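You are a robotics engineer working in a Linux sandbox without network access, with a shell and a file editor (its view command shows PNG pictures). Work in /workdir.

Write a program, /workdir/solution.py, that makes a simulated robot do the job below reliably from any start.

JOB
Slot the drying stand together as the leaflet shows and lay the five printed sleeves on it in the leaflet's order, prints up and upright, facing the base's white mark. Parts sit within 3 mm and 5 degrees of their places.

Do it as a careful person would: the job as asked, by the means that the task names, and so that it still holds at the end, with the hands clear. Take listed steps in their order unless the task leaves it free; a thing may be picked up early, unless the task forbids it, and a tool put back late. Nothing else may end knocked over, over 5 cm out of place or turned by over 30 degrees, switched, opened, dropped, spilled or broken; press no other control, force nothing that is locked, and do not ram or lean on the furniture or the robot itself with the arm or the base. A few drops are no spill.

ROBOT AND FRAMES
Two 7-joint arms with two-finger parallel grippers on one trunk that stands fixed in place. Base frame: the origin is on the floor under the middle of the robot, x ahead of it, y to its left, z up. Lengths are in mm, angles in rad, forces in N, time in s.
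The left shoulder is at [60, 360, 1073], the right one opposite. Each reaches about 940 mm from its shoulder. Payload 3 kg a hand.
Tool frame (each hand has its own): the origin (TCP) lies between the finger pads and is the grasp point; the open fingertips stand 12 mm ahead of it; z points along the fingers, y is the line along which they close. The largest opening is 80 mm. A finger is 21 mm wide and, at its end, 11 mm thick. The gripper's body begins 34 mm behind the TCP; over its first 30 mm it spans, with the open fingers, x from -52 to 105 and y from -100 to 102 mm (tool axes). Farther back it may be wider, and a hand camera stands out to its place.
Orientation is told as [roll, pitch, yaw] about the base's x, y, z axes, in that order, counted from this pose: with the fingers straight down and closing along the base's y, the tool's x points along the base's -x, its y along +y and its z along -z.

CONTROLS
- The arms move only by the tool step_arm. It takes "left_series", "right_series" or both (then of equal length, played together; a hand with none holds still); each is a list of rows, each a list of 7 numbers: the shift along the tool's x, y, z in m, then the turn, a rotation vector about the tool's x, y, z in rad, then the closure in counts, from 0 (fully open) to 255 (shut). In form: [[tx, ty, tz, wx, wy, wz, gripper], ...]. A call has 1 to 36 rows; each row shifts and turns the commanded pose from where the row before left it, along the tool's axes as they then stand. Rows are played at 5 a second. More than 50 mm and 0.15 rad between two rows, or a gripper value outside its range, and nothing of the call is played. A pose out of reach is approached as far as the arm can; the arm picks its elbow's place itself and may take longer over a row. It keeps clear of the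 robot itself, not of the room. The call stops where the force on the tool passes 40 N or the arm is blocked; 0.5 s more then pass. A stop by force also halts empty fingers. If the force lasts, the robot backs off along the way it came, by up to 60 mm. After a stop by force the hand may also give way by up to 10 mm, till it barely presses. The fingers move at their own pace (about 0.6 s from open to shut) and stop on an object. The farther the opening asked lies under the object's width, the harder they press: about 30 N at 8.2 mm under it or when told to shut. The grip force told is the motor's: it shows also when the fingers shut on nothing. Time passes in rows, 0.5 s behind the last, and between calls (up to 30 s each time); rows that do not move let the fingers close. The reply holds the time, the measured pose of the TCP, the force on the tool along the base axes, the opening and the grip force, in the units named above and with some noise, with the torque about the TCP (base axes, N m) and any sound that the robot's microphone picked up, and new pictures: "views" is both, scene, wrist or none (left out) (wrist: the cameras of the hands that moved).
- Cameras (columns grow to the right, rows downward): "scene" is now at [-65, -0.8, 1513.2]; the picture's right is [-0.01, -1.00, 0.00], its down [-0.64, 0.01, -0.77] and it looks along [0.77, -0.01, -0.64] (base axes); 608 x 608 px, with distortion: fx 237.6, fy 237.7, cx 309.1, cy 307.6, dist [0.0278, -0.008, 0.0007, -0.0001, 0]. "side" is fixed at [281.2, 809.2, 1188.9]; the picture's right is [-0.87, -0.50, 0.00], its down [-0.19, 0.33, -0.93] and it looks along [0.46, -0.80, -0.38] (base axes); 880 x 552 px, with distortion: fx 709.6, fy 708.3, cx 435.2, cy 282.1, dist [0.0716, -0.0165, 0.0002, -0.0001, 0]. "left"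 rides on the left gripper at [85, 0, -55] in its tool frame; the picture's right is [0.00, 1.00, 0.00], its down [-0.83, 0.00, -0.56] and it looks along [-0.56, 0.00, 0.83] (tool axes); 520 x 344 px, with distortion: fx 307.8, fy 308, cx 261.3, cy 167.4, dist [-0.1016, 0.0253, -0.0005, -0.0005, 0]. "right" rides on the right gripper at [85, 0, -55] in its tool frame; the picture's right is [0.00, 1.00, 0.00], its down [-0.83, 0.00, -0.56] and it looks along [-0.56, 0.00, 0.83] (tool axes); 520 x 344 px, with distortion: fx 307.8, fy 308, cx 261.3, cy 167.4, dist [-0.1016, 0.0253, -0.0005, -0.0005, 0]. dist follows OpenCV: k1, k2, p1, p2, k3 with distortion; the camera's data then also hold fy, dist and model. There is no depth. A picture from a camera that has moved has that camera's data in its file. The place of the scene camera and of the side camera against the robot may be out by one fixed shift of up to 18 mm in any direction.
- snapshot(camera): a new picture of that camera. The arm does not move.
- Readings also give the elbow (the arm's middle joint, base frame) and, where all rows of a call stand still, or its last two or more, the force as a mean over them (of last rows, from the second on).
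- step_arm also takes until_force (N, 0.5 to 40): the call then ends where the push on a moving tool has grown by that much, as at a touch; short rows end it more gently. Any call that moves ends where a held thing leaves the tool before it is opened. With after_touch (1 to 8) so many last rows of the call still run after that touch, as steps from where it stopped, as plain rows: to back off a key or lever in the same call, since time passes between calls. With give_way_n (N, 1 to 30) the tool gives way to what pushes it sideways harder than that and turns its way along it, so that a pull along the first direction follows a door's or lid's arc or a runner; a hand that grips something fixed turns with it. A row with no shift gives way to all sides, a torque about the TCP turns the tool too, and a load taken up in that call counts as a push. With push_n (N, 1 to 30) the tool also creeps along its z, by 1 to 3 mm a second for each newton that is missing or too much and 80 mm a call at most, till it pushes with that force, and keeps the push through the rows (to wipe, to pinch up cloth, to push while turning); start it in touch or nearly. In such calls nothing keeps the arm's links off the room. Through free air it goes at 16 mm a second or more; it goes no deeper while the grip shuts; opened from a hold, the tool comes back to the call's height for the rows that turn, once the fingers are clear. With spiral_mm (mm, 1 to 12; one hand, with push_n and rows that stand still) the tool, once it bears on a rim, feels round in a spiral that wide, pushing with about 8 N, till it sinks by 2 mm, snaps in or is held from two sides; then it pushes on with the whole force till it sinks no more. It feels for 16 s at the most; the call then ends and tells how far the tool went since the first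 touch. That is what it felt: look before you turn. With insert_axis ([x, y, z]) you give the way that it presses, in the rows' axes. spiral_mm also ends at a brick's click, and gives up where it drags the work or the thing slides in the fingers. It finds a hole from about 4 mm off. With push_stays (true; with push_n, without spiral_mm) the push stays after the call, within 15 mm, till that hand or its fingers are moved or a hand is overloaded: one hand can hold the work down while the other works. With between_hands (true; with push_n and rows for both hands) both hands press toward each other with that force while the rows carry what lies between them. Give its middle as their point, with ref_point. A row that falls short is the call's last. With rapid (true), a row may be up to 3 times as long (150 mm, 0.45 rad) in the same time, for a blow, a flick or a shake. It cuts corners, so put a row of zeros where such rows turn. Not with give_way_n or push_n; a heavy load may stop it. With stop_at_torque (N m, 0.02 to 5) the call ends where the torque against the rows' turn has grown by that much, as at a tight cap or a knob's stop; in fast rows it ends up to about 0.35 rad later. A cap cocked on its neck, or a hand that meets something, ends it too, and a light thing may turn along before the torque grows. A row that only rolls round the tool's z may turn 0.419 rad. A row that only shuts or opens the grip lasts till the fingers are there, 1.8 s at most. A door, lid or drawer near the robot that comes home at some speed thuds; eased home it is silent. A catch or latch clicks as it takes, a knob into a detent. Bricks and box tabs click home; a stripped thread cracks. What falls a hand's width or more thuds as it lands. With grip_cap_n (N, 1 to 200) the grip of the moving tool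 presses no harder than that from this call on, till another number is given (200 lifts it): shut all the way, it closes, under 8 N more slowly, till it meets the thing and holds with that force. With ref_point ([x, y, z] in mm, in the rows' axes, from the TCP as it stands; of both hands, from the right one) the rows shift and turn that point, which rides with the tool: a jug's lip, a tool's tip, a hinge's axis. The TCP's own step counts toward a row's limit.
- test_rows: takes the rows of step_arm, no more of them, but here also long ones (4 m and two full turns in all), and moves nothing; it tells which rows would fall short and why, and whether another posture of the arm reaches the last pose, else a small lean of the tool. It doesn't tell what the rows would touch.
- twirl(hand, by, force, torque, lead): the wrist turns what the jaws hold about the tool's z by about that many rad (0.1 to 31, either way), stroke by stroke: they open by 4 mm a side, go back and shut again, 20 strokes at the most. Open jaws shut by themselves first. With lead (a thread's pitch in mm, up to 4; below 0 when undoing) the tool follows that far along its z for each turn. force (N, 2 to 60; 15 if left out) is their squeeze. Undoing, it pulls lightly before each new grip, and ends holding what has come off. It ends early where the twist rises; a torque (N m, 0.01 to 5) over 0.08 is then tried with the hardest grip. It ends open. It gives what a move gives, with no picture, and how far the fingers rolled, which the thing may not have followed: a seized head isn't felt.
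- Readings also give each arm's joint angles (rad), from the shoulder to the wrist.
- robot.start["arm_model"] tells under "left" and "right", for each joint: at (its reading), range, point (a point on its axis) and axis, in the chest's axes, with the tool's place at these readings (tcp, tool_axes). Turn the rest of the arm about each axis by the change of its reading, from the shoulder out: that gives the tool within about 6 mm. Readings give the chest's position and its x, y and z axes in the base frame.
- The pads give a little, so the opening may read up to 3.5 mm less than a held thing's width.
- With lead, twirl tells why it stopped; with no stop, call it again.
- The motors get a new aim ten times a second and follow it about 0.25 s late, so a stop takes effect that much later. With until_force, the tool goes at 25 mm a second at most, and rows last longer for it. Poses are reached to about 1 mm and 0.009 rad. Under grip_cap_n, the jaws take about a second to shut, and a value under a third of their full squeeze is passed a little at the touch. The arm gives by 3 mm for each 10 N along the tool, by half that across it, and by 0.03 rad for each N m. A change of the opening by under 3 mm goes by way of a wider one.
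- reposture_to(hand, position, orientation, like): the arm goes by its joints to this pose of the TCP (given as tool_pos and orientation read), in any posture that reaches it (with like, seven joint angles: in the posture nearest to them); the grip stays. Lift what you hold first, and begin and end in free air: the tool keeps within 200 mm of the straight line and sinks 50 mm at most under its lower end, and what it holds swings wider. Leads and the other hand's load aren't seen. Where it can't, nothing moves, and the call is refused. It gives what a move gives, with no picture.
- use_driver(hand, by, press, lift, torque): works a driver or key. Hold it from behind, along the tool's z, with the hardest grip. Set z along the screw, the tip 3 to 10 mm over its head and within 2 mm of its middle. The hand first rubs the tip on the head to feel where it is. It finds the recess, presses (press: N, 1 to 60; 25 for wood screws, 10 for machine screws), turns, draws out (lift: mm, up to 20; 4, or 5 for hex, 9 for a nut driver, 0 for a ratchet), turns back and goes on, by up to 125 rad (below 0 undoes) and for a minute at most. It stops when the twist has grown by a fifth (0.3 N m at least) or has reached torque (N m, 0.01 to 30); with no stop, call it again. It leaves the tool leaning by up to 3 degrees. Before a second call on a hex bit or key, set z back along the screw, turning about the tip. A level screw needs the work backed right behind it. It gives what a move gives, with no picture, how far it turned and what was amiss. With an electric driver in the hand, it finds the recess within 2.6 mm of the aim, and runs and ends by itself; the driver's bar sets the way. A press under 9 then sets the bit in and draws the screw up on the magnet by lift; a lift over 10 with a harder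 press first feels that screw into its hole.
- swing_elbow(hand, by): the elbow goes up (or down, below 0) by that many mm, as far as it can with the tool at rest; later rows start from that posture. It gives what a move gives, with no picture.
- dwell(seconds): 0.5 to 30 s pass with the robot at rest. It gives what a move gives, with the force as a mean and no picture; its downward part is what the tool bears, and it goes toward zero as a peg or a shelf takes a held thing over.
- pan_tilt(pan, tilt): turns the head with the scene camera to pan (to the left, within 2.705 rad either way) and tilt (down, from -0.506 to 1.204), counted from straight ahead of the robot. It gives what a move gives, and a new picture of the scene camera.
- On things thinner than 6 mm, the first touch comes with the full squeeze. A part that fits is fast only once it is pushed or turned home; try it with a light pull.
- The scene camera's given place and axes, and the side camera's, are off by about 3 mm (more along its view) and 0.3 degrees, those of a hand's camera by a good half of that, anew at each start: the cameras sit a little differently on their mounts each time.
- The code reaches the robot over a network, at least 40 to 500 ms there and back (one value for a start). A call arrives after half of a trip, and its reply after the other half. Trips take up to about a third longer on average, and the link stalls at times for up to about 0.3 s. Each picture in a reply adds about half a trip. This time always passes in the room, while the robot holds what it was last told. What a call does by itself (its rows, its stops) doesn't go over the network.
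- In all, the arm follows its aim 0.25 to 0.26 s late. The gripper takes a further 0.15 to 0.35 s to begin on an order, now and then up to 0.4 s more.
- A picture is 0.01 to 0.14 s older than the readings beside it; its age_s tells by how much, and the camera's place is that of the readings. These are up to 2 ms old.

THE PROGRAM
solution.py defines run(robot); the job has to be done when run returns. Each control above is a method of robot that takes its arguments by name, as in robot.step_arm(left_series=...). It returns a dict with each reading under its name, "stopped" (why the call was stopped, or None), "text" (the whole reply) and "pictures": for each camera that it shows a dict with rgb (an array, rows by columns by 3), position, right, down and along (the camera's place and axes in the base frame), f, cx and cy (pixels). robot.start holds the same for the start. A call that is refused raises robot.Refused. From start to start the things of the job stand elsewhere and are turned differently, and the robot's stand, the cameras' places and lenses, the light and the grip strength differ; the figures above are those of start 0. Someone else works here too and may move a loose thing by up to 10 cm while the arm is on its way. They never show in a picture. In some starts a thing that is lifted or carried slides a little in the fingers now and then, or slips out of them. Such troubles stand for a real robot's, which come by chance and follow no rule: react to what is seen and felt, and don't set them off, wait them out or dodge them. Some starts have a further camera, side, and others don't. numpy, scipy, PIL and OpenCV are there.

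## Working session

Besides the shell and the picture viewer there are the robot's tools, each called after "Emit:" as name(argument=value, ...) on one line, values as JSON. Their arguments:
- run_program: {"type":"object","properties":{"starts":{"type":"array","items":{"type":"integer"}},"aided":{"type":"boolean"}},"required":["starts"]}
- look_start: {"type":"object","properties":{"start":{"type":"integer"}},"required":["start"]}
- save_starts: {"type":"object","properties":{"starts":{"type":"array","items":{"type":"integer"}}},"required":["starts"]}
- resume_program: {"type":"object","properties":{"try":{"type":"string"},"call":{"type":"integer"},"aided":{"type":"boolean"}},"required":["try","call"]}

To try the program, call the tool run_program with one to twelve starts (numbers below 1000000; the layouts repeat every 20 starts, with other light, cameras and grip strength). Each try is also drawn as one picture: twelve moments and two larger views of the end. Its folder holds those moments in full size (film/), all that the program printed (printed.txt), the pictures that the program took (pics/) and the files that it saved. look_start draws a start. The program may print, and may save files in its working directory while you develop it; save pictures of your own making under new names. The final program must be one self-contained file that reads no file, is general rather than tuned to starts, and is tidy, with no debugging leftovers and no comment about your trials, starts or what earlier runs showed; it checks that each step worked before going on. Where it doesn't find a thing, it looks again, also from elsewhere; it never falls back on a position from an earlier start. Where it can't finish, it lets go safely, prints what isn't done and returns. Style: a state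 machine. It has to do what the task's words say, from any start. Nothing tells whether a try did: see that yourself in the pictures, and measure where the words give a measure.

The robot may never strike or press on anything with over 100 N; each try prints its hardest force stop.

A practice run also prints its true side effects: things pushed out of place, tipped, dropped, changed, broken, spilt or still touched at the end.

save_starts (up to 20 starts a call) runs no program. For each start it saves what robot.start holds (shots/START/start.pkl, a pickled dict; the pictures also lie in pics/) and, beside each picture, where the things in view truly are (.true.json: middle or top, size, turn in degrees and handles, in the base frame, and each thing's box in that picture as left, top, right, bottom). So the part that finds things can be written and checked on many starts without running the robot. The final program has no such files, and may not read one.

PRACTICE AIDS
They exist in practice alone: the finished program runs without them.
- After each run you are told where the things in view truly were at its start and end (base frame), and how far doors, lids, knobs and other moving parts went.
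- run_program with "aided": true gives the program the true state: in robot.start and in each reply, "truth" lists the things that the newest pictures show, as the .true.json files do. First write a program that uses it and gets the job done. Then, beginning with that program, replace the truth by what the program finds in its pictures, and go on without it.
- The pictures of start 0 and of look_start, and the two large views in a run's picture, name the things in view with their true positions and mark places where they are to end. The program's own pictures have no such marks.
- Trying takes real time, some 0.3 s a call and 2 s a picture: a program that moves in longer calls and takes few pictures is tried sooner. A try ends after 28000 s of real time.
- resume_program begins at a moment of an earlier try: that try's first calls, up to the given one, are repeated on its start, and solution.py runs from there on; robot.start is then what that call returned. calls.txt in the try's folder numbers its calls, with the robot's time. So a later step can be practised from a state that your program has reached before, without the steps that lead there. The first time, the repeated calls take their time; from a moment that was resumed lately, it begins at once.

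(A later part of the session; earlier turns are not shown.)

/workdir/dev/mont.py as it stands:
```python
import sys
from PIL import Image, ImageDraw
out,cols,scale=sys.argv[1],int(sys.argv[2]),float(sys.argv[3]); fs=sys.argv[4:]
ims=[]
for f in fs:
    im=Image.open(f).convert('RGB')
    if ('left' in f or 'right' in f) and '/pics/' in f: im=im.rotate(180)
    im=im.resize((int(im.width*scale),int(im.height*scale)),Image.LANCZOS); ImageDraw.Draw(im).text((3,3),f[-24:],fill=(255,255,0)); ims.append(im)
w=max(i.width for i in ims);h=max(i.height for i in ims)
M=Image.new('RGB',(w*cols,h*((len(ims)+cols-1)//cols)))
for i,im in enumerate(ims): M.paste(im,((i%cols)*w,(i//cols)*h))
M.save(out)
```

```bash
cd /workdir; cat $(ls -d runs/* | tail -1)/printed.txt
```

```text
move meas-cmd [ 0.9 -0.6  0.3] [ 0.0053 -0.0011  0.0022] 3.3 [0.1, 0.6, -0.1]
 dwell meas-cmd [ 1.2 -0.6  0.7] [ 0.0044 -0.0005  0.0042] 5.3 [-1.3, -0.7, -0.4]
 dwell meas-cmd [ 1.2 -0.6  0.7] [ 0.0044 -0.0005  0.0042] 7.2 [-0.1, -0.2, -0.6]
 zero meas-cmd [ 1.2 -0.6  0.7] [ 0.0044 -0.0005  0.0042] 8.8 [-0.2, 0.6, -0.2]
 zero meas-cmd [ 1.2 -0.6  0.7] [ 0.0044 -0.0005  0.0042] 10.4 [0.2, 0.7, 0.7]
 +x meas-cmd [ 0.9 -0.6  0.7] [ 0.0044 -0.0005  0.0042] 12.0 [-0.8, -0.3, 0.4]
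 +x meas-cmd [ 0.6 -0.6  0.7] [ 0.0044 -0.0005  0.0042] 13.6 [0.0, 1.0, 0.3]
 +x meas-cmd [ 0.3 -0.6  0.7] [ 0.0044 -0.0005  0.0042] 15.2 [0.0, -0.2, -0.1]
 +x meas-cmd [-0.  -0.6  0.7] [ 0.0044 -0.0005  0.0042] 16.8 [-0.5, 0.0, -0.3]
 +y+yaw meas-cmd [ 1.  -0.1  0.4] [ 0.0044 -0.0005  0.0022] 18.3 [0.1, -0.1, 0.5]
 +y+yaw meas-cmd [ 1.  -0.4  0.4] [ 0.0044 -0.0005  0.0002] 20.0 [0.0, -0.4, -0.3]
 +y+yaw meas-cmd [ 1.   0.5 -0.6] [ 0.0044 -0.0005 -0.0018] 21.6 [-0.3, 1.2, 0.6]
 +y+yaw meas-cmd [0.4 0.2 0.6] [ 0.0044 -0.0005 -0.0038] 23.2 [0.1, 0.5, -0.1]
 -z meas-cmd [0.1 0.2 0. ] [ 0.0044 -0.0005 -0.0038] 25.5 [0.2, 1.7, 0.3]
 -z meas-cmd [ 0.3 -0.2  0.2] [ 0.0044 -0.0005 -0.0038] 27.6 [0.0, 0.5, -0.2]
move meas-cmd [0.3 0.1 1.1] [-0.0023 -0.0027  0.0016] 31.0 [0.3, 0.8, 0.0]
 dwell meas-cmd [ 0.3 -0.2  1. ] [-0.0014 -0.0025  0.0006] 33.0 [0.5, -0.4, -0.3]
 dwell meas-cmd [ 0.3 -0.2  1. ] [-0.0014 -0.0025  0.0006] 35.0 [0.2, -0.1, 0.4]
 zero meas-cmd [ 0.3 -0.2  1. ] [-0.0014 -0.0025  0.0006] 36.6 [-0.4, 0.2, 0.0]
 zero meas-cmd [ 0.3 -0.2  1. ] [-0.0014 -0.0025  0.0006] 38.2 [0.2, 0.1, 1.0]
 +x meas-cmd [-0.  -0.2  1. ] [-0.0014 -0.0025  0.0006] 39.8 [0.3, -0.1, -0.3]
 +x meas-cmd [ 0.8 -0.2  1.1] [-0.0014 -0.0025  0.0006] 41.3 [-0.3, -0.2, -1.0]
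 +x meas-cmd [ 0.2 -0.3  0.2] [-0.0014 -0.0025  0.0006] 42.9 [-0.3, 0.4, 0.4]
 +x meas-cmd [-0.1 -0.3  0.2] [-0.0014 -0.0025  0.0006] 44.5 [0.3, -0.6, 0.0]
 +y+yaw meas-cmd [-0.1 -0.6  0.2] [-0.0014 -0.0025 -0.0014] 46.0 [0.8, 0.4, -0.2]
 +y+yaw meas-cmd [-0.1 -0.9  0.2] [-0.0014 -0.0025 -0.0034] 47.7 [0.1, -0.2, -0.1]
 +y+yaw meas-cmd [ 0.3 -0.2  0. ] [-0.0014 -0.0025  0.0036] 49.2 [0.8, 1.2, -0.5]
 +y+yaw meas-cmd [ 0.3 -0.5  0. ] [-0.0014 -0.0025  0.0016] 50.8 [-0.4, -0.1, -0.3]
 -z meas-cmd [ 0.3 -0.4  0.2] [-0.0014 -0.0025  0.0016] 53.0 [0.4, 0.6, 0.4]
 -z meas-cmd [ 0.3  0.4 -0.1] [-0.0014 -0.0025  0.0016] 55.1 [0.5, -0.2, 0.9]
move meas-cmd [ 0.3 -0.4  1.2] [0.0022 0.0033 0.0017] 58.7 [0.3, 0.5, 0.2]
 dwell meas-cmd [ 0.3 -0.3  1. ] [0.0022 0.0033 0.0037] 60.6 [0.3, 1.0, -1.2]
 dwell meas-cmd [ 0.3 -0.3  1. ] [0.0022 0.0033 0.0037] 62.7 [0.4, -0.3, 0.1]
 zero meas-cmd [ 0.3 -0.3  1. ] [0.0022 0.0033 0.0037] 64.2 [0.1, 0.4, 0.1]
 zero meas-cmd [ 0.3 -0.3  1. ] [0.0022 0.0033 0.0037] 65.8 [0.0, 0.5, -0.5]
 +x meas-cmd [ 0.  -0.3  1. ] [0.0022 0.0033 0.0037] 67.4 [-0.6, 0.1, 0.9]
 +x meas-cmd [-0.3 -0.3  1. ] [0.0022 0.0033 0.0037] 69.0 [-0.7, -0.4, -0.2]
 +x meas-cmd [-0.6  0.6  1.1] [0.0022 0.0033 0.0037] 70.5 [0.0, 0.2, -0.3]
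 +x meas-cmd [0.  0.7 1. ] [0.0022 0.0033 0.0037] 72.1 [-0.2, 0.3, -0.3]
 +y+yaw meas-cmd [0.  0.3 1. ] [0.0022 0.0033 0.0017] 73.7 [0.8, -0.9, -1.1]
 +y+yaw meas-cmd [ 0. -0.  1.] [ 0.0022  0.0033 -0.0003] 75.2 [-0.9, -0.9, -0.7]
 +y+yaw meas-cmd [ 0.  -0.3  1. ] [ 0.0022  0.0033 -0.0023] 76.8 [-0.3, 0.1, 0.3]
 +y+yaw meas-cmd [ 0.  -0.2  1.1] [0.0022 0.0033 0.0047] 78.3 [0.2, 0.5, 0.7]
 -z meas-cmd [-0.9 -0.2  0.4] [0.0022 0.0033 0.0047] 80.5 [-0.4, 0.5, -0.3]
 -z meas-cmd [0.1 0.7 0.4] [0.0022 0.0033 0.0047] 82.7 [-0.1, -0.6, -0.1]
move meas-cmd [ 0.4 -0.1  0.5] [0.0019 0.0046 0.0032] 86.0 [-0.1, -0.4, 0.2]
 dwell meas-cmd [0.3 0.  0.5] [0.0019 0.0046 0.0012] 88.0 [0.2, -0.6, 0.3]
 dwell meas-cmd [0.3 0.  0.5] [0.0019 0.0046 0.0012] 90.1 [-0.5, 0.0, 0.0]
 zero meas-cmd [0.3 0.  0.5] [0.0019 0.0046 0.0012] 91.8 [0.4, -0.5, 0.3]
 zero meas-cmd [0.3 0.  0.5] [0.0019 0.0046 0.0012] 93.3 [-0.1, 0.7, 0.1]
 +x meas-cmd [0.  0.  0.5] [0.0019 0.0046 0.0012] 95.0 [0.9, 0.2, -0.1]
 +x meas-cmd [-0.3  0.   0.5] [0.0019 0.0046 0.0012] 96.7 [-1.1, -0.1, 0.8]
 +x meas-cmd [-0.6  0.   0.5] [0.0019 0.0046 0.0012] 98.3 [-0.2, -0.1, 0.6]
 +x meas-cmd [0.3 0.1 0.5] [0.0019 0.0046 0.0012] 99.8 [-0.3, -0.1, -0.7]
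 +y+yaw meas-cmd [ 0.3 -0.3  0.6] [ 0.0019  0.0046 -0.0008] 101.5 [-0.3, 0.1, -0.7]
 +y+yaw meas-cmd [-0.4 -0.3  0.4] [ 0.0019  0.0046 -0.0028] 103.0 [0.6, 0.4, -0.4]
 +y+yaw meas-cmd [-0.4 -0.5  0.4] [ 0.0019  0.0046 -0.0048] 104.7 [-0.1, -0.4, -0.6]
 +y+yaw meas-cmd [-0.5  0.2  0.4] [0.0019 0.0046 0.0022] 106.2 [0.5, -0.8, 0.0]
 -z meas-cmd [0.3 0.1 0.9] [0.0019 0.0046 0.0022] 108.5 [-0.3, -0.7, 0.9]
 -z meas-cmd [0.6 0.1 0.4] [0.0019 0.0046 0.0022] 110.6 [0.3, -0.4, -0.2]
```

```bash
cd /workdir; cat > dev/lib0.py <<'E'
import numpy as np, cv2, json, pickle
from scipy.spatial.transform import Rotation as Rot
np.set_printoptions(suppress=True,linewidth=200)
R0 = np.diag([-1., 1., -1.])
def ori(roll=0., pitch=0., yaw=0.):
    return Rot.from_euler('xyz', [roll, pitch, yaw]).as_matrix() @ R0
def Rz(a): return Rot.from_euler('z', a).as_matrix()
CAM_P=np.array([85.,0,-55]); _a=np.arctan2(0.5633,0.8263)
CAM_R=np.array([[0,1,0],[-np.cos(_a),0,-np.sin(_a)],[-np.sin(_a),0,np.cos(_a)]]).T
class Bot:
    def __init__(s, robot):
        s.r=robot; s.last=robot.start; s.grip={h: int(round((80-min(80,robot.start[h+'_opening']))/80*255)) for h in ('left','right')}
        s.cmd={h:s.pose(h) for h in ('left','right')}
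    def pose(s,h):
        return np.array(s.last[h+'_tool_pos'],float), ori(*s.last[h+'_orientation'])
    def rows(s,h,p,R,step=40.,turn=0.12,grip=None):
        p0,Ra=s.cmd[h]; g=s.grip[h] if grip is None else grip
        rv=Rot.from_matrix(Ra.T@R).as_rotvec()
        n=int(max(1,np.ceil(np.linalg.norm(p-p0)/step),np.ceil(np.linalg.norm(rv)/turn)))
        out=[];Rp=Ra
        for i in range(n):
            d=Rp.T@(p-p0)/n/1000; out.append([*map(float,d),*map(float,rv/n),g]); Rp=Rp@Rot.from_rotvec(rv/n).as_matrix()
        return out
    def move(s,h,p,R=None,step=40.,turn=0.12,grip=None,still=2,quiet=False,**k):
        if R is None: R=s.cmd[h][1]
        p=np.array(p,float)
        rows=s.rows(h,p,R,step,turn,grip)
        if grip is not None: s.grip[h]=grip
        rows+=[[0]*6+[s.grip[h]]]*still
        s.cmd[h]=(p,R)
        for i in range(0,len(rows),36):
            s.last=s.r.step_arm(**{h+'_series':rows[i:i+36]},views='none',**k)
            if s.last['stopped']: print('STOP',h,s.last['stopped']); s.cmd[h]=s.pose(h); break
        q,Q=s.pose(h)
        if not quiet: print('move',h,np.round(p,1),'err',np.round(q-p,1),np.round(Rot.from_matrix(Q@R.T).as_rotvec(),4),'F',s.last[h+'_force'],s.last[h+'_torque'],'open',s.last[h+'_opening'],'t',s.last['t'])
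        return s.last
    def jaw(s,h,mm=None,count=None,**k):
        s.grip[h]=count if count is not None else int(round((80-mm)/80*255))
        s.last=s.r.step_arm(**{h+'_series':[[0,0,0,0,0,0,s.grip[h]]]*4},views='none',**k)
        print('jaw',h,s.last[h+'_opening'],s.last[h+'_gripper_force'],s.last[h+'_force'],s.last[h+'_torque'],s.last[h+'_tool_pos'])
    def snap(s,c):
        s.shot=s.r.snapshot(camera=c); return s.shot['pictures'][c]
    def view(s,h,target,dist,R,snap=True):
        cam=np.array(target,float)-dist*(R@CAM_R)[:,2]
        s.move(h,cam-R@CAM_P,R)
        if snap: return s.snap(h)
def things(r,name): return [t for t in r['truth'] if t['name']==name]
E
cat dev/lib0.py > solution.py; cat >> solution.py <<'E'
def run(robot):
    b=Bot(robot)
    h='left'
    b.move(h,[500,150,950],ori())
    for ax in range(3):
        for j in range(8):
            p=b.cmd[h][0]+0.3*np.eye(3)[ax]
            b.move(h,p,quiet=True); print(np.round(p,1),b.last['left_tool_pos'],b.last['left_orientation'])
    for ax in range(3):
        for j in range(6):
            R=Rot.from_rotvec(0.003*np.eye(3)[ax]).as_matrix()@b.cmd[h][1]
            b.move(h,p,R,quiet=True); print(np.round(Rot.from_matrix(R@R0).as_euler('xyz'),4),b.last['left_tool_pos'],b.last['left_orientation'])
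    # right camera looks along +y, level
    Rc=np.array([[-1,0,0],[0,0,1],[0,1,0]],float).T   # right=-x, down=+z, along=+y
    Rr=Rc@CAM_R.T
    print(Rot.from_matrix(Rr@R0).as_euler('xyz'))
    b.move('right',[480,-250,1000],ori(0,0,1.2))
    for y,z,x in [(202,783,512),(310,778,512),(418,790,512)]:
        b.move(h,[x,y,880],ori(),grip=175)
        b.snap(h)
        b.move(h,[x,y,z],step=15)
        b.snap(h)
        b.jaw(h,count=255)
        b.snap(h)
        b.move(h,[x,y,z+30],step=5)
        b.snap(h)
        b.move(h,[x,y,960],step=25)
        b.move(h,[500,150,980],step=25)
        b.snap(h)
        b.view('right',[500,145.5,965],230,Rr)
        for dx in (-90,0,90):
            b.view('right',[500+dx,145.5,965],140,Rr)
        b.view('right',[500,145.5,965],230,Rr,snap=False)
        b.move(h,[x,y,960],step=25)
        b.move(h,[x,y,z+25],step=25)
        b.move(h,[x,y,z-1],step=3,until_force=8)
        b.jaw(h,count=175)
        b.move(h,[x,y,880],step=25)
E
```

```text
(no output)
```

Emit:
run_program(starts=[14], aided=true)

```text
start 14: the program ran to its end; ended at 200 s after 119 calls; force stops 10, the hardest at 55 N; side effects: none; picture: runs/006_start14/film.png
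truly, at the start (base frame, mm): stand base middle [517.0, -2.0, 753.0], turned -93.0 degrees; cross bearer middle [512.0, 274.0, 772.0], turned 0.0 degrees; cross bearer middle [512.0, 238.0, 772.0], turned 0.0 degrees; cross bearer middle [512.0, 202.0, 772.0], turned 0.0 degrees; toothed rail middle [512.0, 346.0, 776.0], turned 0.0 degrees; side guard middle [512.0, 418.0, 776.0], turned 0.0 degrees; toothed rail middle [512.0, 310.0, 776.0], turned 0.0 degrees; side guard middle [512.0, 382.0, 776.0], turned 0.0 degrees; orange printed sleeve middle [567.0, -340.0, 759.0], turned -93.0 degrees; green printed sleeve middle [363.0, -330.0, 759.0], turned -93.0 degrees; purple printed sleeve middle [635.0, -343.0, 759.0], turned -93.0 degrees; red printed sleeve middle [499.0, -337.0, 759.0], turned -93.0 degrees; blue printed sleeve middle [431.0, -333.0, 759.0], turned -93.0 degrees; sleeve board middle [499.0, -337.0, 749.0], turned -93.0 degrees; leaflet middle [841.0, -9.0, 873.0], turned -88.0 degrees; slat board middle [512.0, 310.0, 749.0], turned -90.0 degrees
truly, at the end (base frame, mm): stand base middle [517.0, -2.0, 753.0], turned -93.0 degrees; cross bearer middle [512.0, 274.0, 772.0], turned 0.0 degrees; cross bearer middle [512.0, 241.0, 772.0], turned 0.0 degrees; cross bearer middle [510.0, 217.0, 772.0], turned 0.0 degrees; toothed rail middle [512.0, 346.0, 776.0], turned 0.0 degrees; side guard middle [502.0, 418.0, 776.0], turned 0.0 degrees; toothed rail middle [510.0, 310.0, 776.0], turned 0.0 degrees; side guard middle [512.0, 382.0, 776.0], turned 0.0 degrees; orange printed sleeve middle [567.0, -340.0, 759.0], turned -93.0 degrees; green printed sleeve middle [363.0, -330.0, 759.0], turned -93.0 degrees; purple printed sleeve middle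 [635.0, -343.0, 759.0], turned -93.0 degrees; red printed sleeve middle [499.0, -337.0, 759.0], turned -93.0 degrees; blue printed sleeve middle [431.0, -333.0, 759.0], turned -93.0 degrees; slat board middle [512.0, 310.0, 749.0], turned -90.0 degrees; green t-shirt middle [548.0, 638.0, 766.0]; leaflet middle [841.0, -9.0, 873.0], turned -88.0 degrees
open 25.0 t 162.6
jaw left 8.8 25.1 [0.8, 0.5, 0.0] [0.02, -0.09, -0.03] [513.5, 418.4, 799.9]
move left [512. 418. 820.] err [-0.5 -0.1  0. ] [ 0.    -0.002 -0.   ] F [0.4, -0.5, 0.0] [0.02, 0.02, 0.02] open 8.8 t 168.5
move left [512. 418. 960.] err [-1.1 -0.3 -0.2] [ 0.    -0.002 -0.   ] F [0.1, 0.2, -0.2] [0.01, 0.04, -0.03] open 8.8 t 171.9
move left [500. 150. 980.] err [ 0.2 -0.5  0.2] [ 0.    -0.002 -0.   ] F [0.3, 0.1, 0.2] [-0.02, 0.02, 0.02] open 8.8 t 175.5
move right [ 500.     8.8 1004.3] err [-0.8  1.4  0.1] [-0.0244  0.0162  0.0121] F [-0.2, -0.9, 0.1] [0.0, -0.01, 0.02] open 79.9 t 177.8
STOP right stopped in row 5 (left hand): the force on the tool passed its limit at 44 N (the readings are from after the stop) (hand on the other arm); the commanded pose is now the measured one
move right [ 410.    98.8 1004.3] err [ 25.8 -28.2  -0.6] [-0.0131  0.0275 -0.0621] F [-0.8, -0.2, 0.0] [0.0, -0.02, -0.02] open 79.9 t 180.3
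STOP right stopped in row 3 (left hand): the force on the tool passed its limit at 55 N (the readings are from after the stop) (hand on the other arm); the commanded pose is now the measured one
move right [ 500.    98.8 1004.3] err [-19.8 -11.9   1.1] [ 0.0237 -0.0214 -0.0183] F [0.2, 0.0, -1.3] [0.0, -0.01, 0.02] open 79.9 t 182.6
move right [ 590.    98.8 1004.3] err [ 0.1 -5.1 -2.7] [ 0.0086 -0.0027  0.0251] F [-4.3, -11.8, -1.3] [0.62, -0.3, 0.67] open 79.9 t 185.3
move right [ 500.     8.8 1004.3] err [ 0.7 -2.8  2.1] [-0.0094  0.004   0.002 ] F [1.0, -0.8, -0.5] [0.01, 0.04, 0.01] open 79.9 t 188.1
move left [512. 418. 960.] err [ -6.6  17.8 -34.2] [-0.1257  0.0292  0.0459] F [0.3, -1.0, -0.7] [-0.01, 0.02, 0.01] open 8.8 t 191.7
STOP left stopped in row 7 (left hand): the force on the tool passed its limit at 40 N (the readings are from after the stop); the commanded pose is now the measured one
move left [512. 418. 815.] err [-6.7  3.5 -8.6] [-0.1247  0.029   0.0489] F [-0.2, 0.4, 0.4] [0.07, -0.09, 0.06] open 8.8 t 194.0
STOP left stopped in row 3 (left hand): the force on the tool changed by as much as was asked; the commanded pose now lies on the row's line, as far along as the tool got
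move left [512. 418. 789.] err [-6.1  3.5 17. ] [ 0.0001 -0.002   0.    ] F [0.9, 0.3, 0.3] [0.0, -0.01, 0.0] open 8.8 t 195.6
jaw left 24.5 0.1 [-0.5, 0.6, -0.9] [0.02, -0.02, -0.03] [506.0, 420.3, 806.0]
move left [512. 418. 880.] err [-0.9  0.5  0. ] [-0.     0.     0.002] F [0.2, -0.3, 0.1] [0.0, 0.01, -0.03] open 24.5 t 199.7
```

```bash
cd /workdir; cat $(ls -d runs/* | tail -1)/printed.txt; ls $(ls -d runs/* | tail -1)/pics/*.png | xargs -n1 basename | tr '\n' ' '
```

```text
move left [500. 150. 950.] err [0.  0.2 1.4] [0. 0. 0.] F [-0.4, -0.4, -0.3] [-0.01, -0.01, 0.02] open 79.9 t 2.3
[500.3 150.  950. ] [500.1, 150.2, 951.4] [0.0, 0.0, 0.0]
[500.6 150.  950. ] [500.0, 150.1, 950.0] [0.0, 0.0, 0.0]
[500.9 150.  950. ] [501.0, 150.1, 950.1] [0.0, 0.0, 0.0]
[501.2 150.  950. ] [501.0, 150.1, 950.2] [0.0, 0.0, 0.0]
[501.5 150.  950. ] [501.0, 150.1, 950.2] [0.0, 0.0, 0.0]
[501.8 150.  950. ] [502.1, 150.1, 950.1] [0.0, 0.0, 0.0]
[502.1 150.  950. ] [502.1, 150.1, 950.2] [0.0, 0.0, 0.0]
[502.4 150.  950. ] [503.0, 150.1, 950.1] [0.0, 0.0, 0.0]
[502.4 150.3 950. ] [503.0, 150.1, 950.2] [0.0, 0.0, 0.0]
[502.4 150.6 950. ] [503.0, 150.9, 950.1] [0.0, 0.0, 0.0]
[502.4 150.9 950. ] [503.0, 150.9, 950.1] [0.0, 0.0, 0.0]
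[502.4 151.2 950. ] [503.0, 150.9, 950.1] [0.0, 0.0, 0.0]
[502.4 151.5 950. ] [502.3, 151.4, 950.1] [0.0, 0.0, 0.0]
[502.4 151.8 950. ] [502.3, 151.4, 950.1] [0.0, 0.0, 0.0]
[502.4 152.1 950. ] [502.3, 152.3, 950.1] [0.0, 0.0, 0.0]
[502.4 152.4 950. ] [502.3, 152.3, 950.1] [0.0, 0.0, 0.0]
[502.4 152.4 950.3] [502.3, 152.3, 950.1] [0.0, 0.0, 0.0]
[502.4 152.4 950.6] [502.3, 152.3, 950.1] [0.0, 0.0, 0.0]
[502.4 152.4 950.9] [502.6, 151.9, 951.1] [0.0, 0.0, 0.0]
[502.4 152.4 951.2] [502.6, 151.9, 951.1] [0.0, 0.0, 0.0]
[502.4 152.4 951.5] [502.6, 151.9, 951.1] [0.0, 0.0, 0.0]
[502.4 152.4 951.8] [502.4, 152.2, 952.0] [0.0, 0.0, 0.0]
[502.4 152.4 952.1] [502.4, 152.2, 951.9] [0.0, 0.0, 0.0]
[502.4 152.4 952.4] [502.4, 152.1, 951.9] [0.0, 0.0, 0.0]
[0.003 0.    0.   ] [502.4, 152.1, 951.9] [0.0, 0.0, 0.0]
[0.006 0.    0.   ] [502.4, 152.3, 952.4] [0.009, 0.0, 0.002]
[0.009 0.    0.   ] [502.4, 152.3, 952.4] [0.009, 0.0, 0.0]
[0.012 0.    0.   ] [502.4, 152.3, 952.4] [0.009, 0.0, 0.0]
[0.015 0.    0.   ] [502.4, 152.2, 952.4] [0.017, 0.0, 0.0]
[0.018 0.    0.   ] [502.4, 152.2, 952.4] [0.017, 0.0, 0.0]
[ 0.018  0.003 -0.   ] [502.4, 152.2, 952.4] [0.017, 0.0, 0.0]
[0.018 0.006 0.   ] [502.5, 152.2, 952.4] [0.017, 0.009, 0.0]
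[0.018 0.009 0.   ] [502.5, 152.2, 952.4] [0.017, 0.009, 0.0]
[0.018 0.012 0.   ] [502.5, 152.2, 952.4] [0.017, 0.009, 0.0]
[0.018 0.015 0.   ] [503.2, 152.0, 952.5] [0.018, 0.018, 0.0]
[ 0.018  0.018 -0.   ] [503.2, 151.9, 952.5] [0.018, 0.018, 0.0]
[0.018 0.018 0.003] [503.2, 151.9, 952.5] [0.018, 0.018, 0.0]
[0.018 0.018 0.006] [503.2, 151.9, 952.5] [0.018, 0.017, 0.009]
[0.018 0.018 0.009] [503.2, 151.9, 952.5] [0.018, 0.017, 0.009]
[0.018 0.018 0.012] [503.2, 151.9, 952.5] [0.018, 0.017, 0.009]
[0.018 0.018 0.015] [503.1, 152.3, 952.4] [0.017, 0.018, 0.017]
[0.018 0.018 0.018] [502.3, 152.6, 952.3] [0.017, 0.018, 0.017]
[ 0.         -0.97244879  1.57079633]
move right [ 480. -250. 1000.] err [-0.2 -0.6  0. ] [-0.0007 -0.0019  0.004 ] F [0.8, 0.8, -0.6] [0.03, -0.01, -0.02] open 79.9 t 72.1
move left [512. 202. 880.] err [-0.2  0.8  0.2] [-0.002 -0.002  0.003] F [-0.7, 0.1, 0.3] [0.03, -0.01, -0.01] open 25.3 t 74.1
move left [512. 202. 783.] err [ 0.1 -1.5  7.8] [ 0.018 -0.005  0.005] F [-6.1, -0.3, 21.7] [0.76, 0.15, 0.1] open 25.3 t 77.7
jaw left 8.7 24.8 [-4.7, -0.3, 22.1] [0.48, 0.15, 0.13] [512.1, 201.2, 790.3]
move left [512. 202. 813.] err [-0.1  0.   0. ] [ 0.002 -0.003 -0.004] F [0.5, -0.7, -0.8] [0.02, 0.01, -0.05] open 8.6 t 83.8
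move left [512. 202. 960.] err [-1.2  0.9 -0.3] [0.    0.    0.004] F [-0.7, -1.1, -0.7] [-0.01, 0.03, 0.0] open 8.6 t 87.1
move left [500. 150. 980.] err [-1.2 -0.2  0.6] [0.    0.    0.004] F [0.2, 0.9, -0.7] [-0.03, -0.01, -0.01] open 8.6 t 89.1
move right [ 500.     8.8 1004.3] err [ 0.2 -0.5 -0.6] [ 0.0016 -0.0011 -0.0014] F [1.0, 0.2, 0.9] [0.01, 0.0, 0.01] open 79.9 t 93.0
STOP right stopped in row 5 (left hand): the force on the tool passed its limit at 43 N (the readings are from after the stop) (hand on the other arm); the commanded pose is now the measured one
move right [ 410.    98.8 1004.3] err [ 27.9 -28.   -0.6] [ 0.0141  0.0133 -0.066 ] F [0.0, 1.4, -0.2] [-0.11, -0.02, -0.09] open 79.9 t 98.2
STOP right stopped in row 3 (left hand): the force on the tool passed its limit at 52 N (the readings are from after the stop) (hand on the other arm); the commanded pose is now the measured one
move right [ 500.    98.8 1004.3] err [-22.4 -15.5   0.8] [ 0.0384 -0.043  -0.0267] F [-4.7, -2.5, -0.5] [0.2, -0.19, -0.25] open 79.9 t 100.3
move right [ 590.    98.8 1004.3] err [ 2.1 -3.1 -4.1] [0.0115 0.0074 0.028 ] F [-4.3, -14.0, -0.5] [0.83, -0.33, 0.92] open 79.9 t 102.8
move right [ 500.     8.8 1004.3] err [ 2.   3.4 -1.4] [-0.0103  0.0171  0.0039] F [0.3, 0.9, -0.3] [0.0, 0.01, -0.01] open 79.9 t 105.6
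move left [512. 202. 960.] err [ 3.  19.2 -5.8] [-0.124   0.0345  0.0583] F [-0.1, -0.9, -1.0] [0.0, -0.01, 0.03] open 8.6 t 107.6
move left [512. 202. 808.] err [-2.1  0.7 -4.4] [-0.124   0.0345  0.0583] F [-0.1, -0.2, 0.1] [0.0, -0.01, -0.02] open 8.6 t 110.4
STOP left stopped in row 4 (left hand): the force on the tool changed by as much as was asked; the commanded pose now lies on the row's line, as far along as the tool got
move left [512. 202. 782.] err [-2.5 -0.3 18.7] [-0.1229  0.0294  0.0599] F [-0.6, 0.8, 0.3] [0.02, -0.04, -0.02] open 8.6 t 112.2
jaw left 25.3 0.1 [-0.3, 0.1, -0.6] [-0.04, -0.03, 0.0] [509.6, 201.7, 800.7]
move left [512. 202. 880.] err [ 0.1 -0.5 -0.1] [-0.0004  0.007   0.    ] F [0.0, -0.7, 0.2] [0.02, 0.0, -0.03] open 25.2 t 116.6
move left [512. 310. 880.] err [-0.4  0.1 -0.4] [ 0.     0.007 -0.003] F [0.2, -0.2, -1.4] [-0.01, 0.01, 0.02] open 25.2 t 118.6
STOP left stopped in row 8 (left hand): the force on the tool passed its limit at 40 N (the readings are from after the stop); the commanded pose is now the measured one
move left [512. 310. 778.] err [-0.3 -0.3 15.1] [ 0.002  0.007 -0.003] F [-1.0, 0.5, 1.7] [0.03, 0.01, 0.03] open 25.2 t 121.8
jaw left 9.0 24.9 [1.2, 1.3, 0.4] [0.03, -0.06, 0.04] [511.8, 309.7, 793.2]
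move left [512. 310. 808.] err [ 1.  -0.2  0.5] [-0.002  0.     0.   ] F [0.8, 0.1, -0.8] [-0.01, 0.03, 0.0] open 9.0 t 127.5
move left [512. 310. 960.] err [ 1.3 -0.9 -0.3] [-0.002  0.     0.   ] F [0.4, -0.5, -0.5] [0.02, -0.04, -0.03] open 9.0 t 130.9
move left [500. 150. 980.] err [ 0.2 -0.9  0.4] [-0.002  0.     0.   ] F [0.2, 0.4, -0.4] [-0.02, 0.0, -0.02] open 9.0 t 133.7
move right [ 500.     8.8 1004.3] err [ 2.   3.4 -1.5] [-0.0103  0.0171  0.0039] F [1.1, -0.1, -0.5] [0.03, 0.02, 0.03] open 79.9 t 135.9
STOP right stopped in row 5 (left hand): the force on the tool passed its limit at 48 N (the readings are from after the stop) (hand on the other arm); the commanded pose is now the measured one
move right [ 410.    98.8 1004.3] err [ 26.  -23.   -1.1] [ 0.0289  0.0444 -0.0778] F [-0.5, 1.9, -1.0] [-0.07, 0.02, 0.03] open 79.9 t 138.7
STOP right stopped in row 3 (left hand): the force on the tool passed its limit at 49 N (the readings are from after the stop) (hand on the other arm); the commanded pose is now the measured one
move right [ 500.    98.8 1004.3] err [-19.1 -12.5   2.3] [ 0.0356 -0.0419 -0.014 ] F [2.2, 0.5, -2.4] [0.07, 0.17, 0.14] open 79.9 t 140.9
move right [ 590.    98.8 1004.3] err [-0.4 -1.5 -2.3] [-0.0035  0.0045  0.0348] F [-4.8, -12.0, -1.6] [0.73, -0.36, 0.78] open 79.9 t 143.6
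move right [ 500.     8.8 1004.3] err [-0.7  1.4  0.2] [-0.0244  0.0162  0.0121] F [0.1, 0.2, 0.0] [0.01, 0.01, 0.04] open 79.9 t 146.4
move left [512. 310. 960.] err [  1.7  18.9 -25.3] [-0.1434  0.0258  0.0389] F [-0.8, -0.3, 0.0] [-0.02, -0.01, -0.01] open 9.0 t 149.2
STOP left stopped in row 8 (left hand): the force on the tool passed its limit at 40 N (the readings are from after the stop); the commanded pose is now the measured one
move left [512. 310. 803.] err [-0.9 -0.4 -4.9] [-0.1434  0.0238  0.0388] F [0.3, 0.4, 1.2] [0.03, -0.08, 0.02] open 9.0 t 151.8
STOP left stopped in row 3 (left hand): the force on the tool changed by as much as was asked; the commanded pose now lies on the row's line, as far along as the tool got
move left [512. 310. 777.] err [-0.9 -0.3 21. ] [-0.0001  0.002   0.    ] F [-0.3, 0.7, 0.4] [0.01, -0.02, 0.06] open 9.0 t 153.3
jaw left 25.1 0.1 [-1.0, 0.4, 0.3] [-0.02, 0.0, -0.02] [511.1, 309.7, 798.0]
move left [512. 310. 880.] err [-1.  -0.5  0.5] [0.    0.    0.002] F [-0.2, -0.1, -0.5] [0.0, 0.0, 0.01] open 25.0 t 157.6
move left [512. 418. 880.] err [-1.7 -1.3 -1. ] [ 0.    -0.002  0.002] F [1.0, 0.3, -0.9] [0.04, 0.01, -0.01] open 25.0 t 159.6
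STOP left stopped in row 7 (left hand): the force on the tool passed its limit at 40 N (the readings are from after the stop); the commanded pose is now the measured one
move left [512. 418. 790.] err [1.4 0.5 9.8] [-0.002  0.     0.   ] F [-1.5, -0.1, 2.5] [-0.1, 0.05, -0.08] open 25.0 t 162.6
jaw left 8.8 25.1 [0.8, 0.5, 0.0] [0.02, -0.09, -0.03] [513.5, 418.4, 799.9]
move left [512. 418. 820.] err [-0.5 -0.1  0. ] [ 0.    -0.002 -0.   ] F [0.4, -0.5, 0.0] [0.02, 0.02, 0.02] open 8.8 t 168.5
move left [512. 418. 960.] err [-1.1 -0.3 -0.2] [ 0.    -0.002 -0.   ] F [0.1, 0.2, -0.2] [0.01, 0.04, -0.03] open 8.8 t 171.9
move left [500. 150. 980.] err [ 0.2 -0.5  0.2] [ 0.    -0.002 -0.   ] F [0.3, 0.1, 0.2] [-0.02, 0.02, 0.02] open 8.8 t 175.5
move right [ 500.     8.8 1004.3] err [-0.8  1.4  0.1] [-0.0244  0.0162  0.0121] F [-0.2, -0.9, 0.1] [0.0, -0.01, 0.02] open 79.9 t 177.8
STOP right stopped in row 5 (left hand): the force on the tool passed its limit at 44 N (the readings are from after the stop) (hand on the other arm); the commanded pose is now the measured one
move right [ 410.    98.8 1004.3] err [ 25.8 -28.2  -0.6] [-0.0131  0.0275 -0.0621] F [-0.8, -0.2, 0.0] [0.0, -0.02, -0.02] open 79.9 t 180.3
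STOP right stopped in row 3 (left hand): the force on the tool passed its limit at 55 N (the readings are from after the stop) (hand on the other arm); the commanded pose is now the measured one
move right [ 500.    98.8 1004.3] err [-19.8 -11.9   1.1] [ 0.0237 -0.0214 -0.0183] F [0.2, 0.0, -1.3] [0.0, -0.01, 0.02] open 79.9 t 182.6
move right [ 590.    98.8 1004.3] err [ 0.1 -5.1 -2.7] [ 0.0086 -0.0027  0.0251] F [-4.3, -11.8, -1.3] [0.62, -0.3, 0.67] open 79.9 t 185.3
move right [ 500.     8.8 1004.3] err [ 0.7 -2.8  2.1] [-0.0094  0.004   0.002 ] F [1.0, -0.8, -0.5] [0.01, 0.04, 0.01] open 79.9 t 188.1
move left [512. 418. 960.] err [ -6.6  17.8 -34.2] [-0.1257  0.0292  0.0459] F [0.3, -1.0, -0.7] [-0.01, 0.02, 0.01] open 8.8 t 191.7
STOP left stopped in row 7 (left hand): the force on the tool passed its limit at 40 N (the readings are from after the stop); the commanded pose is now the measured one
move left [512. 418. 815.] err [-6.7  3.5 -8.6] [-0.1247  0.029   0.0489] F [-0.2, 0.4, 0.4] [0.07, -0.09, 0.06] open 8.8 t 194.0
STOP left stopped in row 3 (left hand): the force on the tool changed by as much as was asked; the commanded pose now lies on the row's line, as far along as the tool got
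move left [512. 418. 789.] err [-6.1  3.5 17. ] [ 0.0001 -0.002   0.    ] F [0.9, 0.3, 0.3] [0.0, -0.01, 0.0] open 8.8 t 195.6
jaw left 24.5 0.1 [-0.5, 0.6, -0.9] [0.02, -0.02, -0.03] [506.0, 420.3, 806.0]
move left [512. 418. 880.] err [-0.9  0.5  0. ] [-0.     0.     0.002] F [0.2, -0.3, 0.1] [0.0, 0.01, -0.03] open 24.5 t 199.7
000_left.png 000_right.png 000_scene.png 000_side.png 058_left.png 060_left.png 063_left.png 065_left.png 069_left.png 072_right.png 074_right.png 077_right.png 079_right.png 090_left.png 092_left.png 094_left.png 097_left.png 101_left.png 103_right.png 105_right.png 107_right.png 110_right.png 119_left.png 122_left.png 124_left.png 126_left.png 130_left.png 132_right.png 135_right.png 137_right.png 139_right.png 
```

```bash
cd /workdir; P=runs/006_start14/pics; python3 dev/mont.py dev/m.png 2 1.7 $P/072_right.png $P/103_right.png $P/132_right.png $P/077_right.png $P/107_right.png $P/137_right.png; python3 dev/mont.py dev/m2.png 3 1.1 $P/0{58,60,63,65,69,90,92,97}_left.png $P/1{01,19,22,30}_left.png
```

```text
(no output)
```

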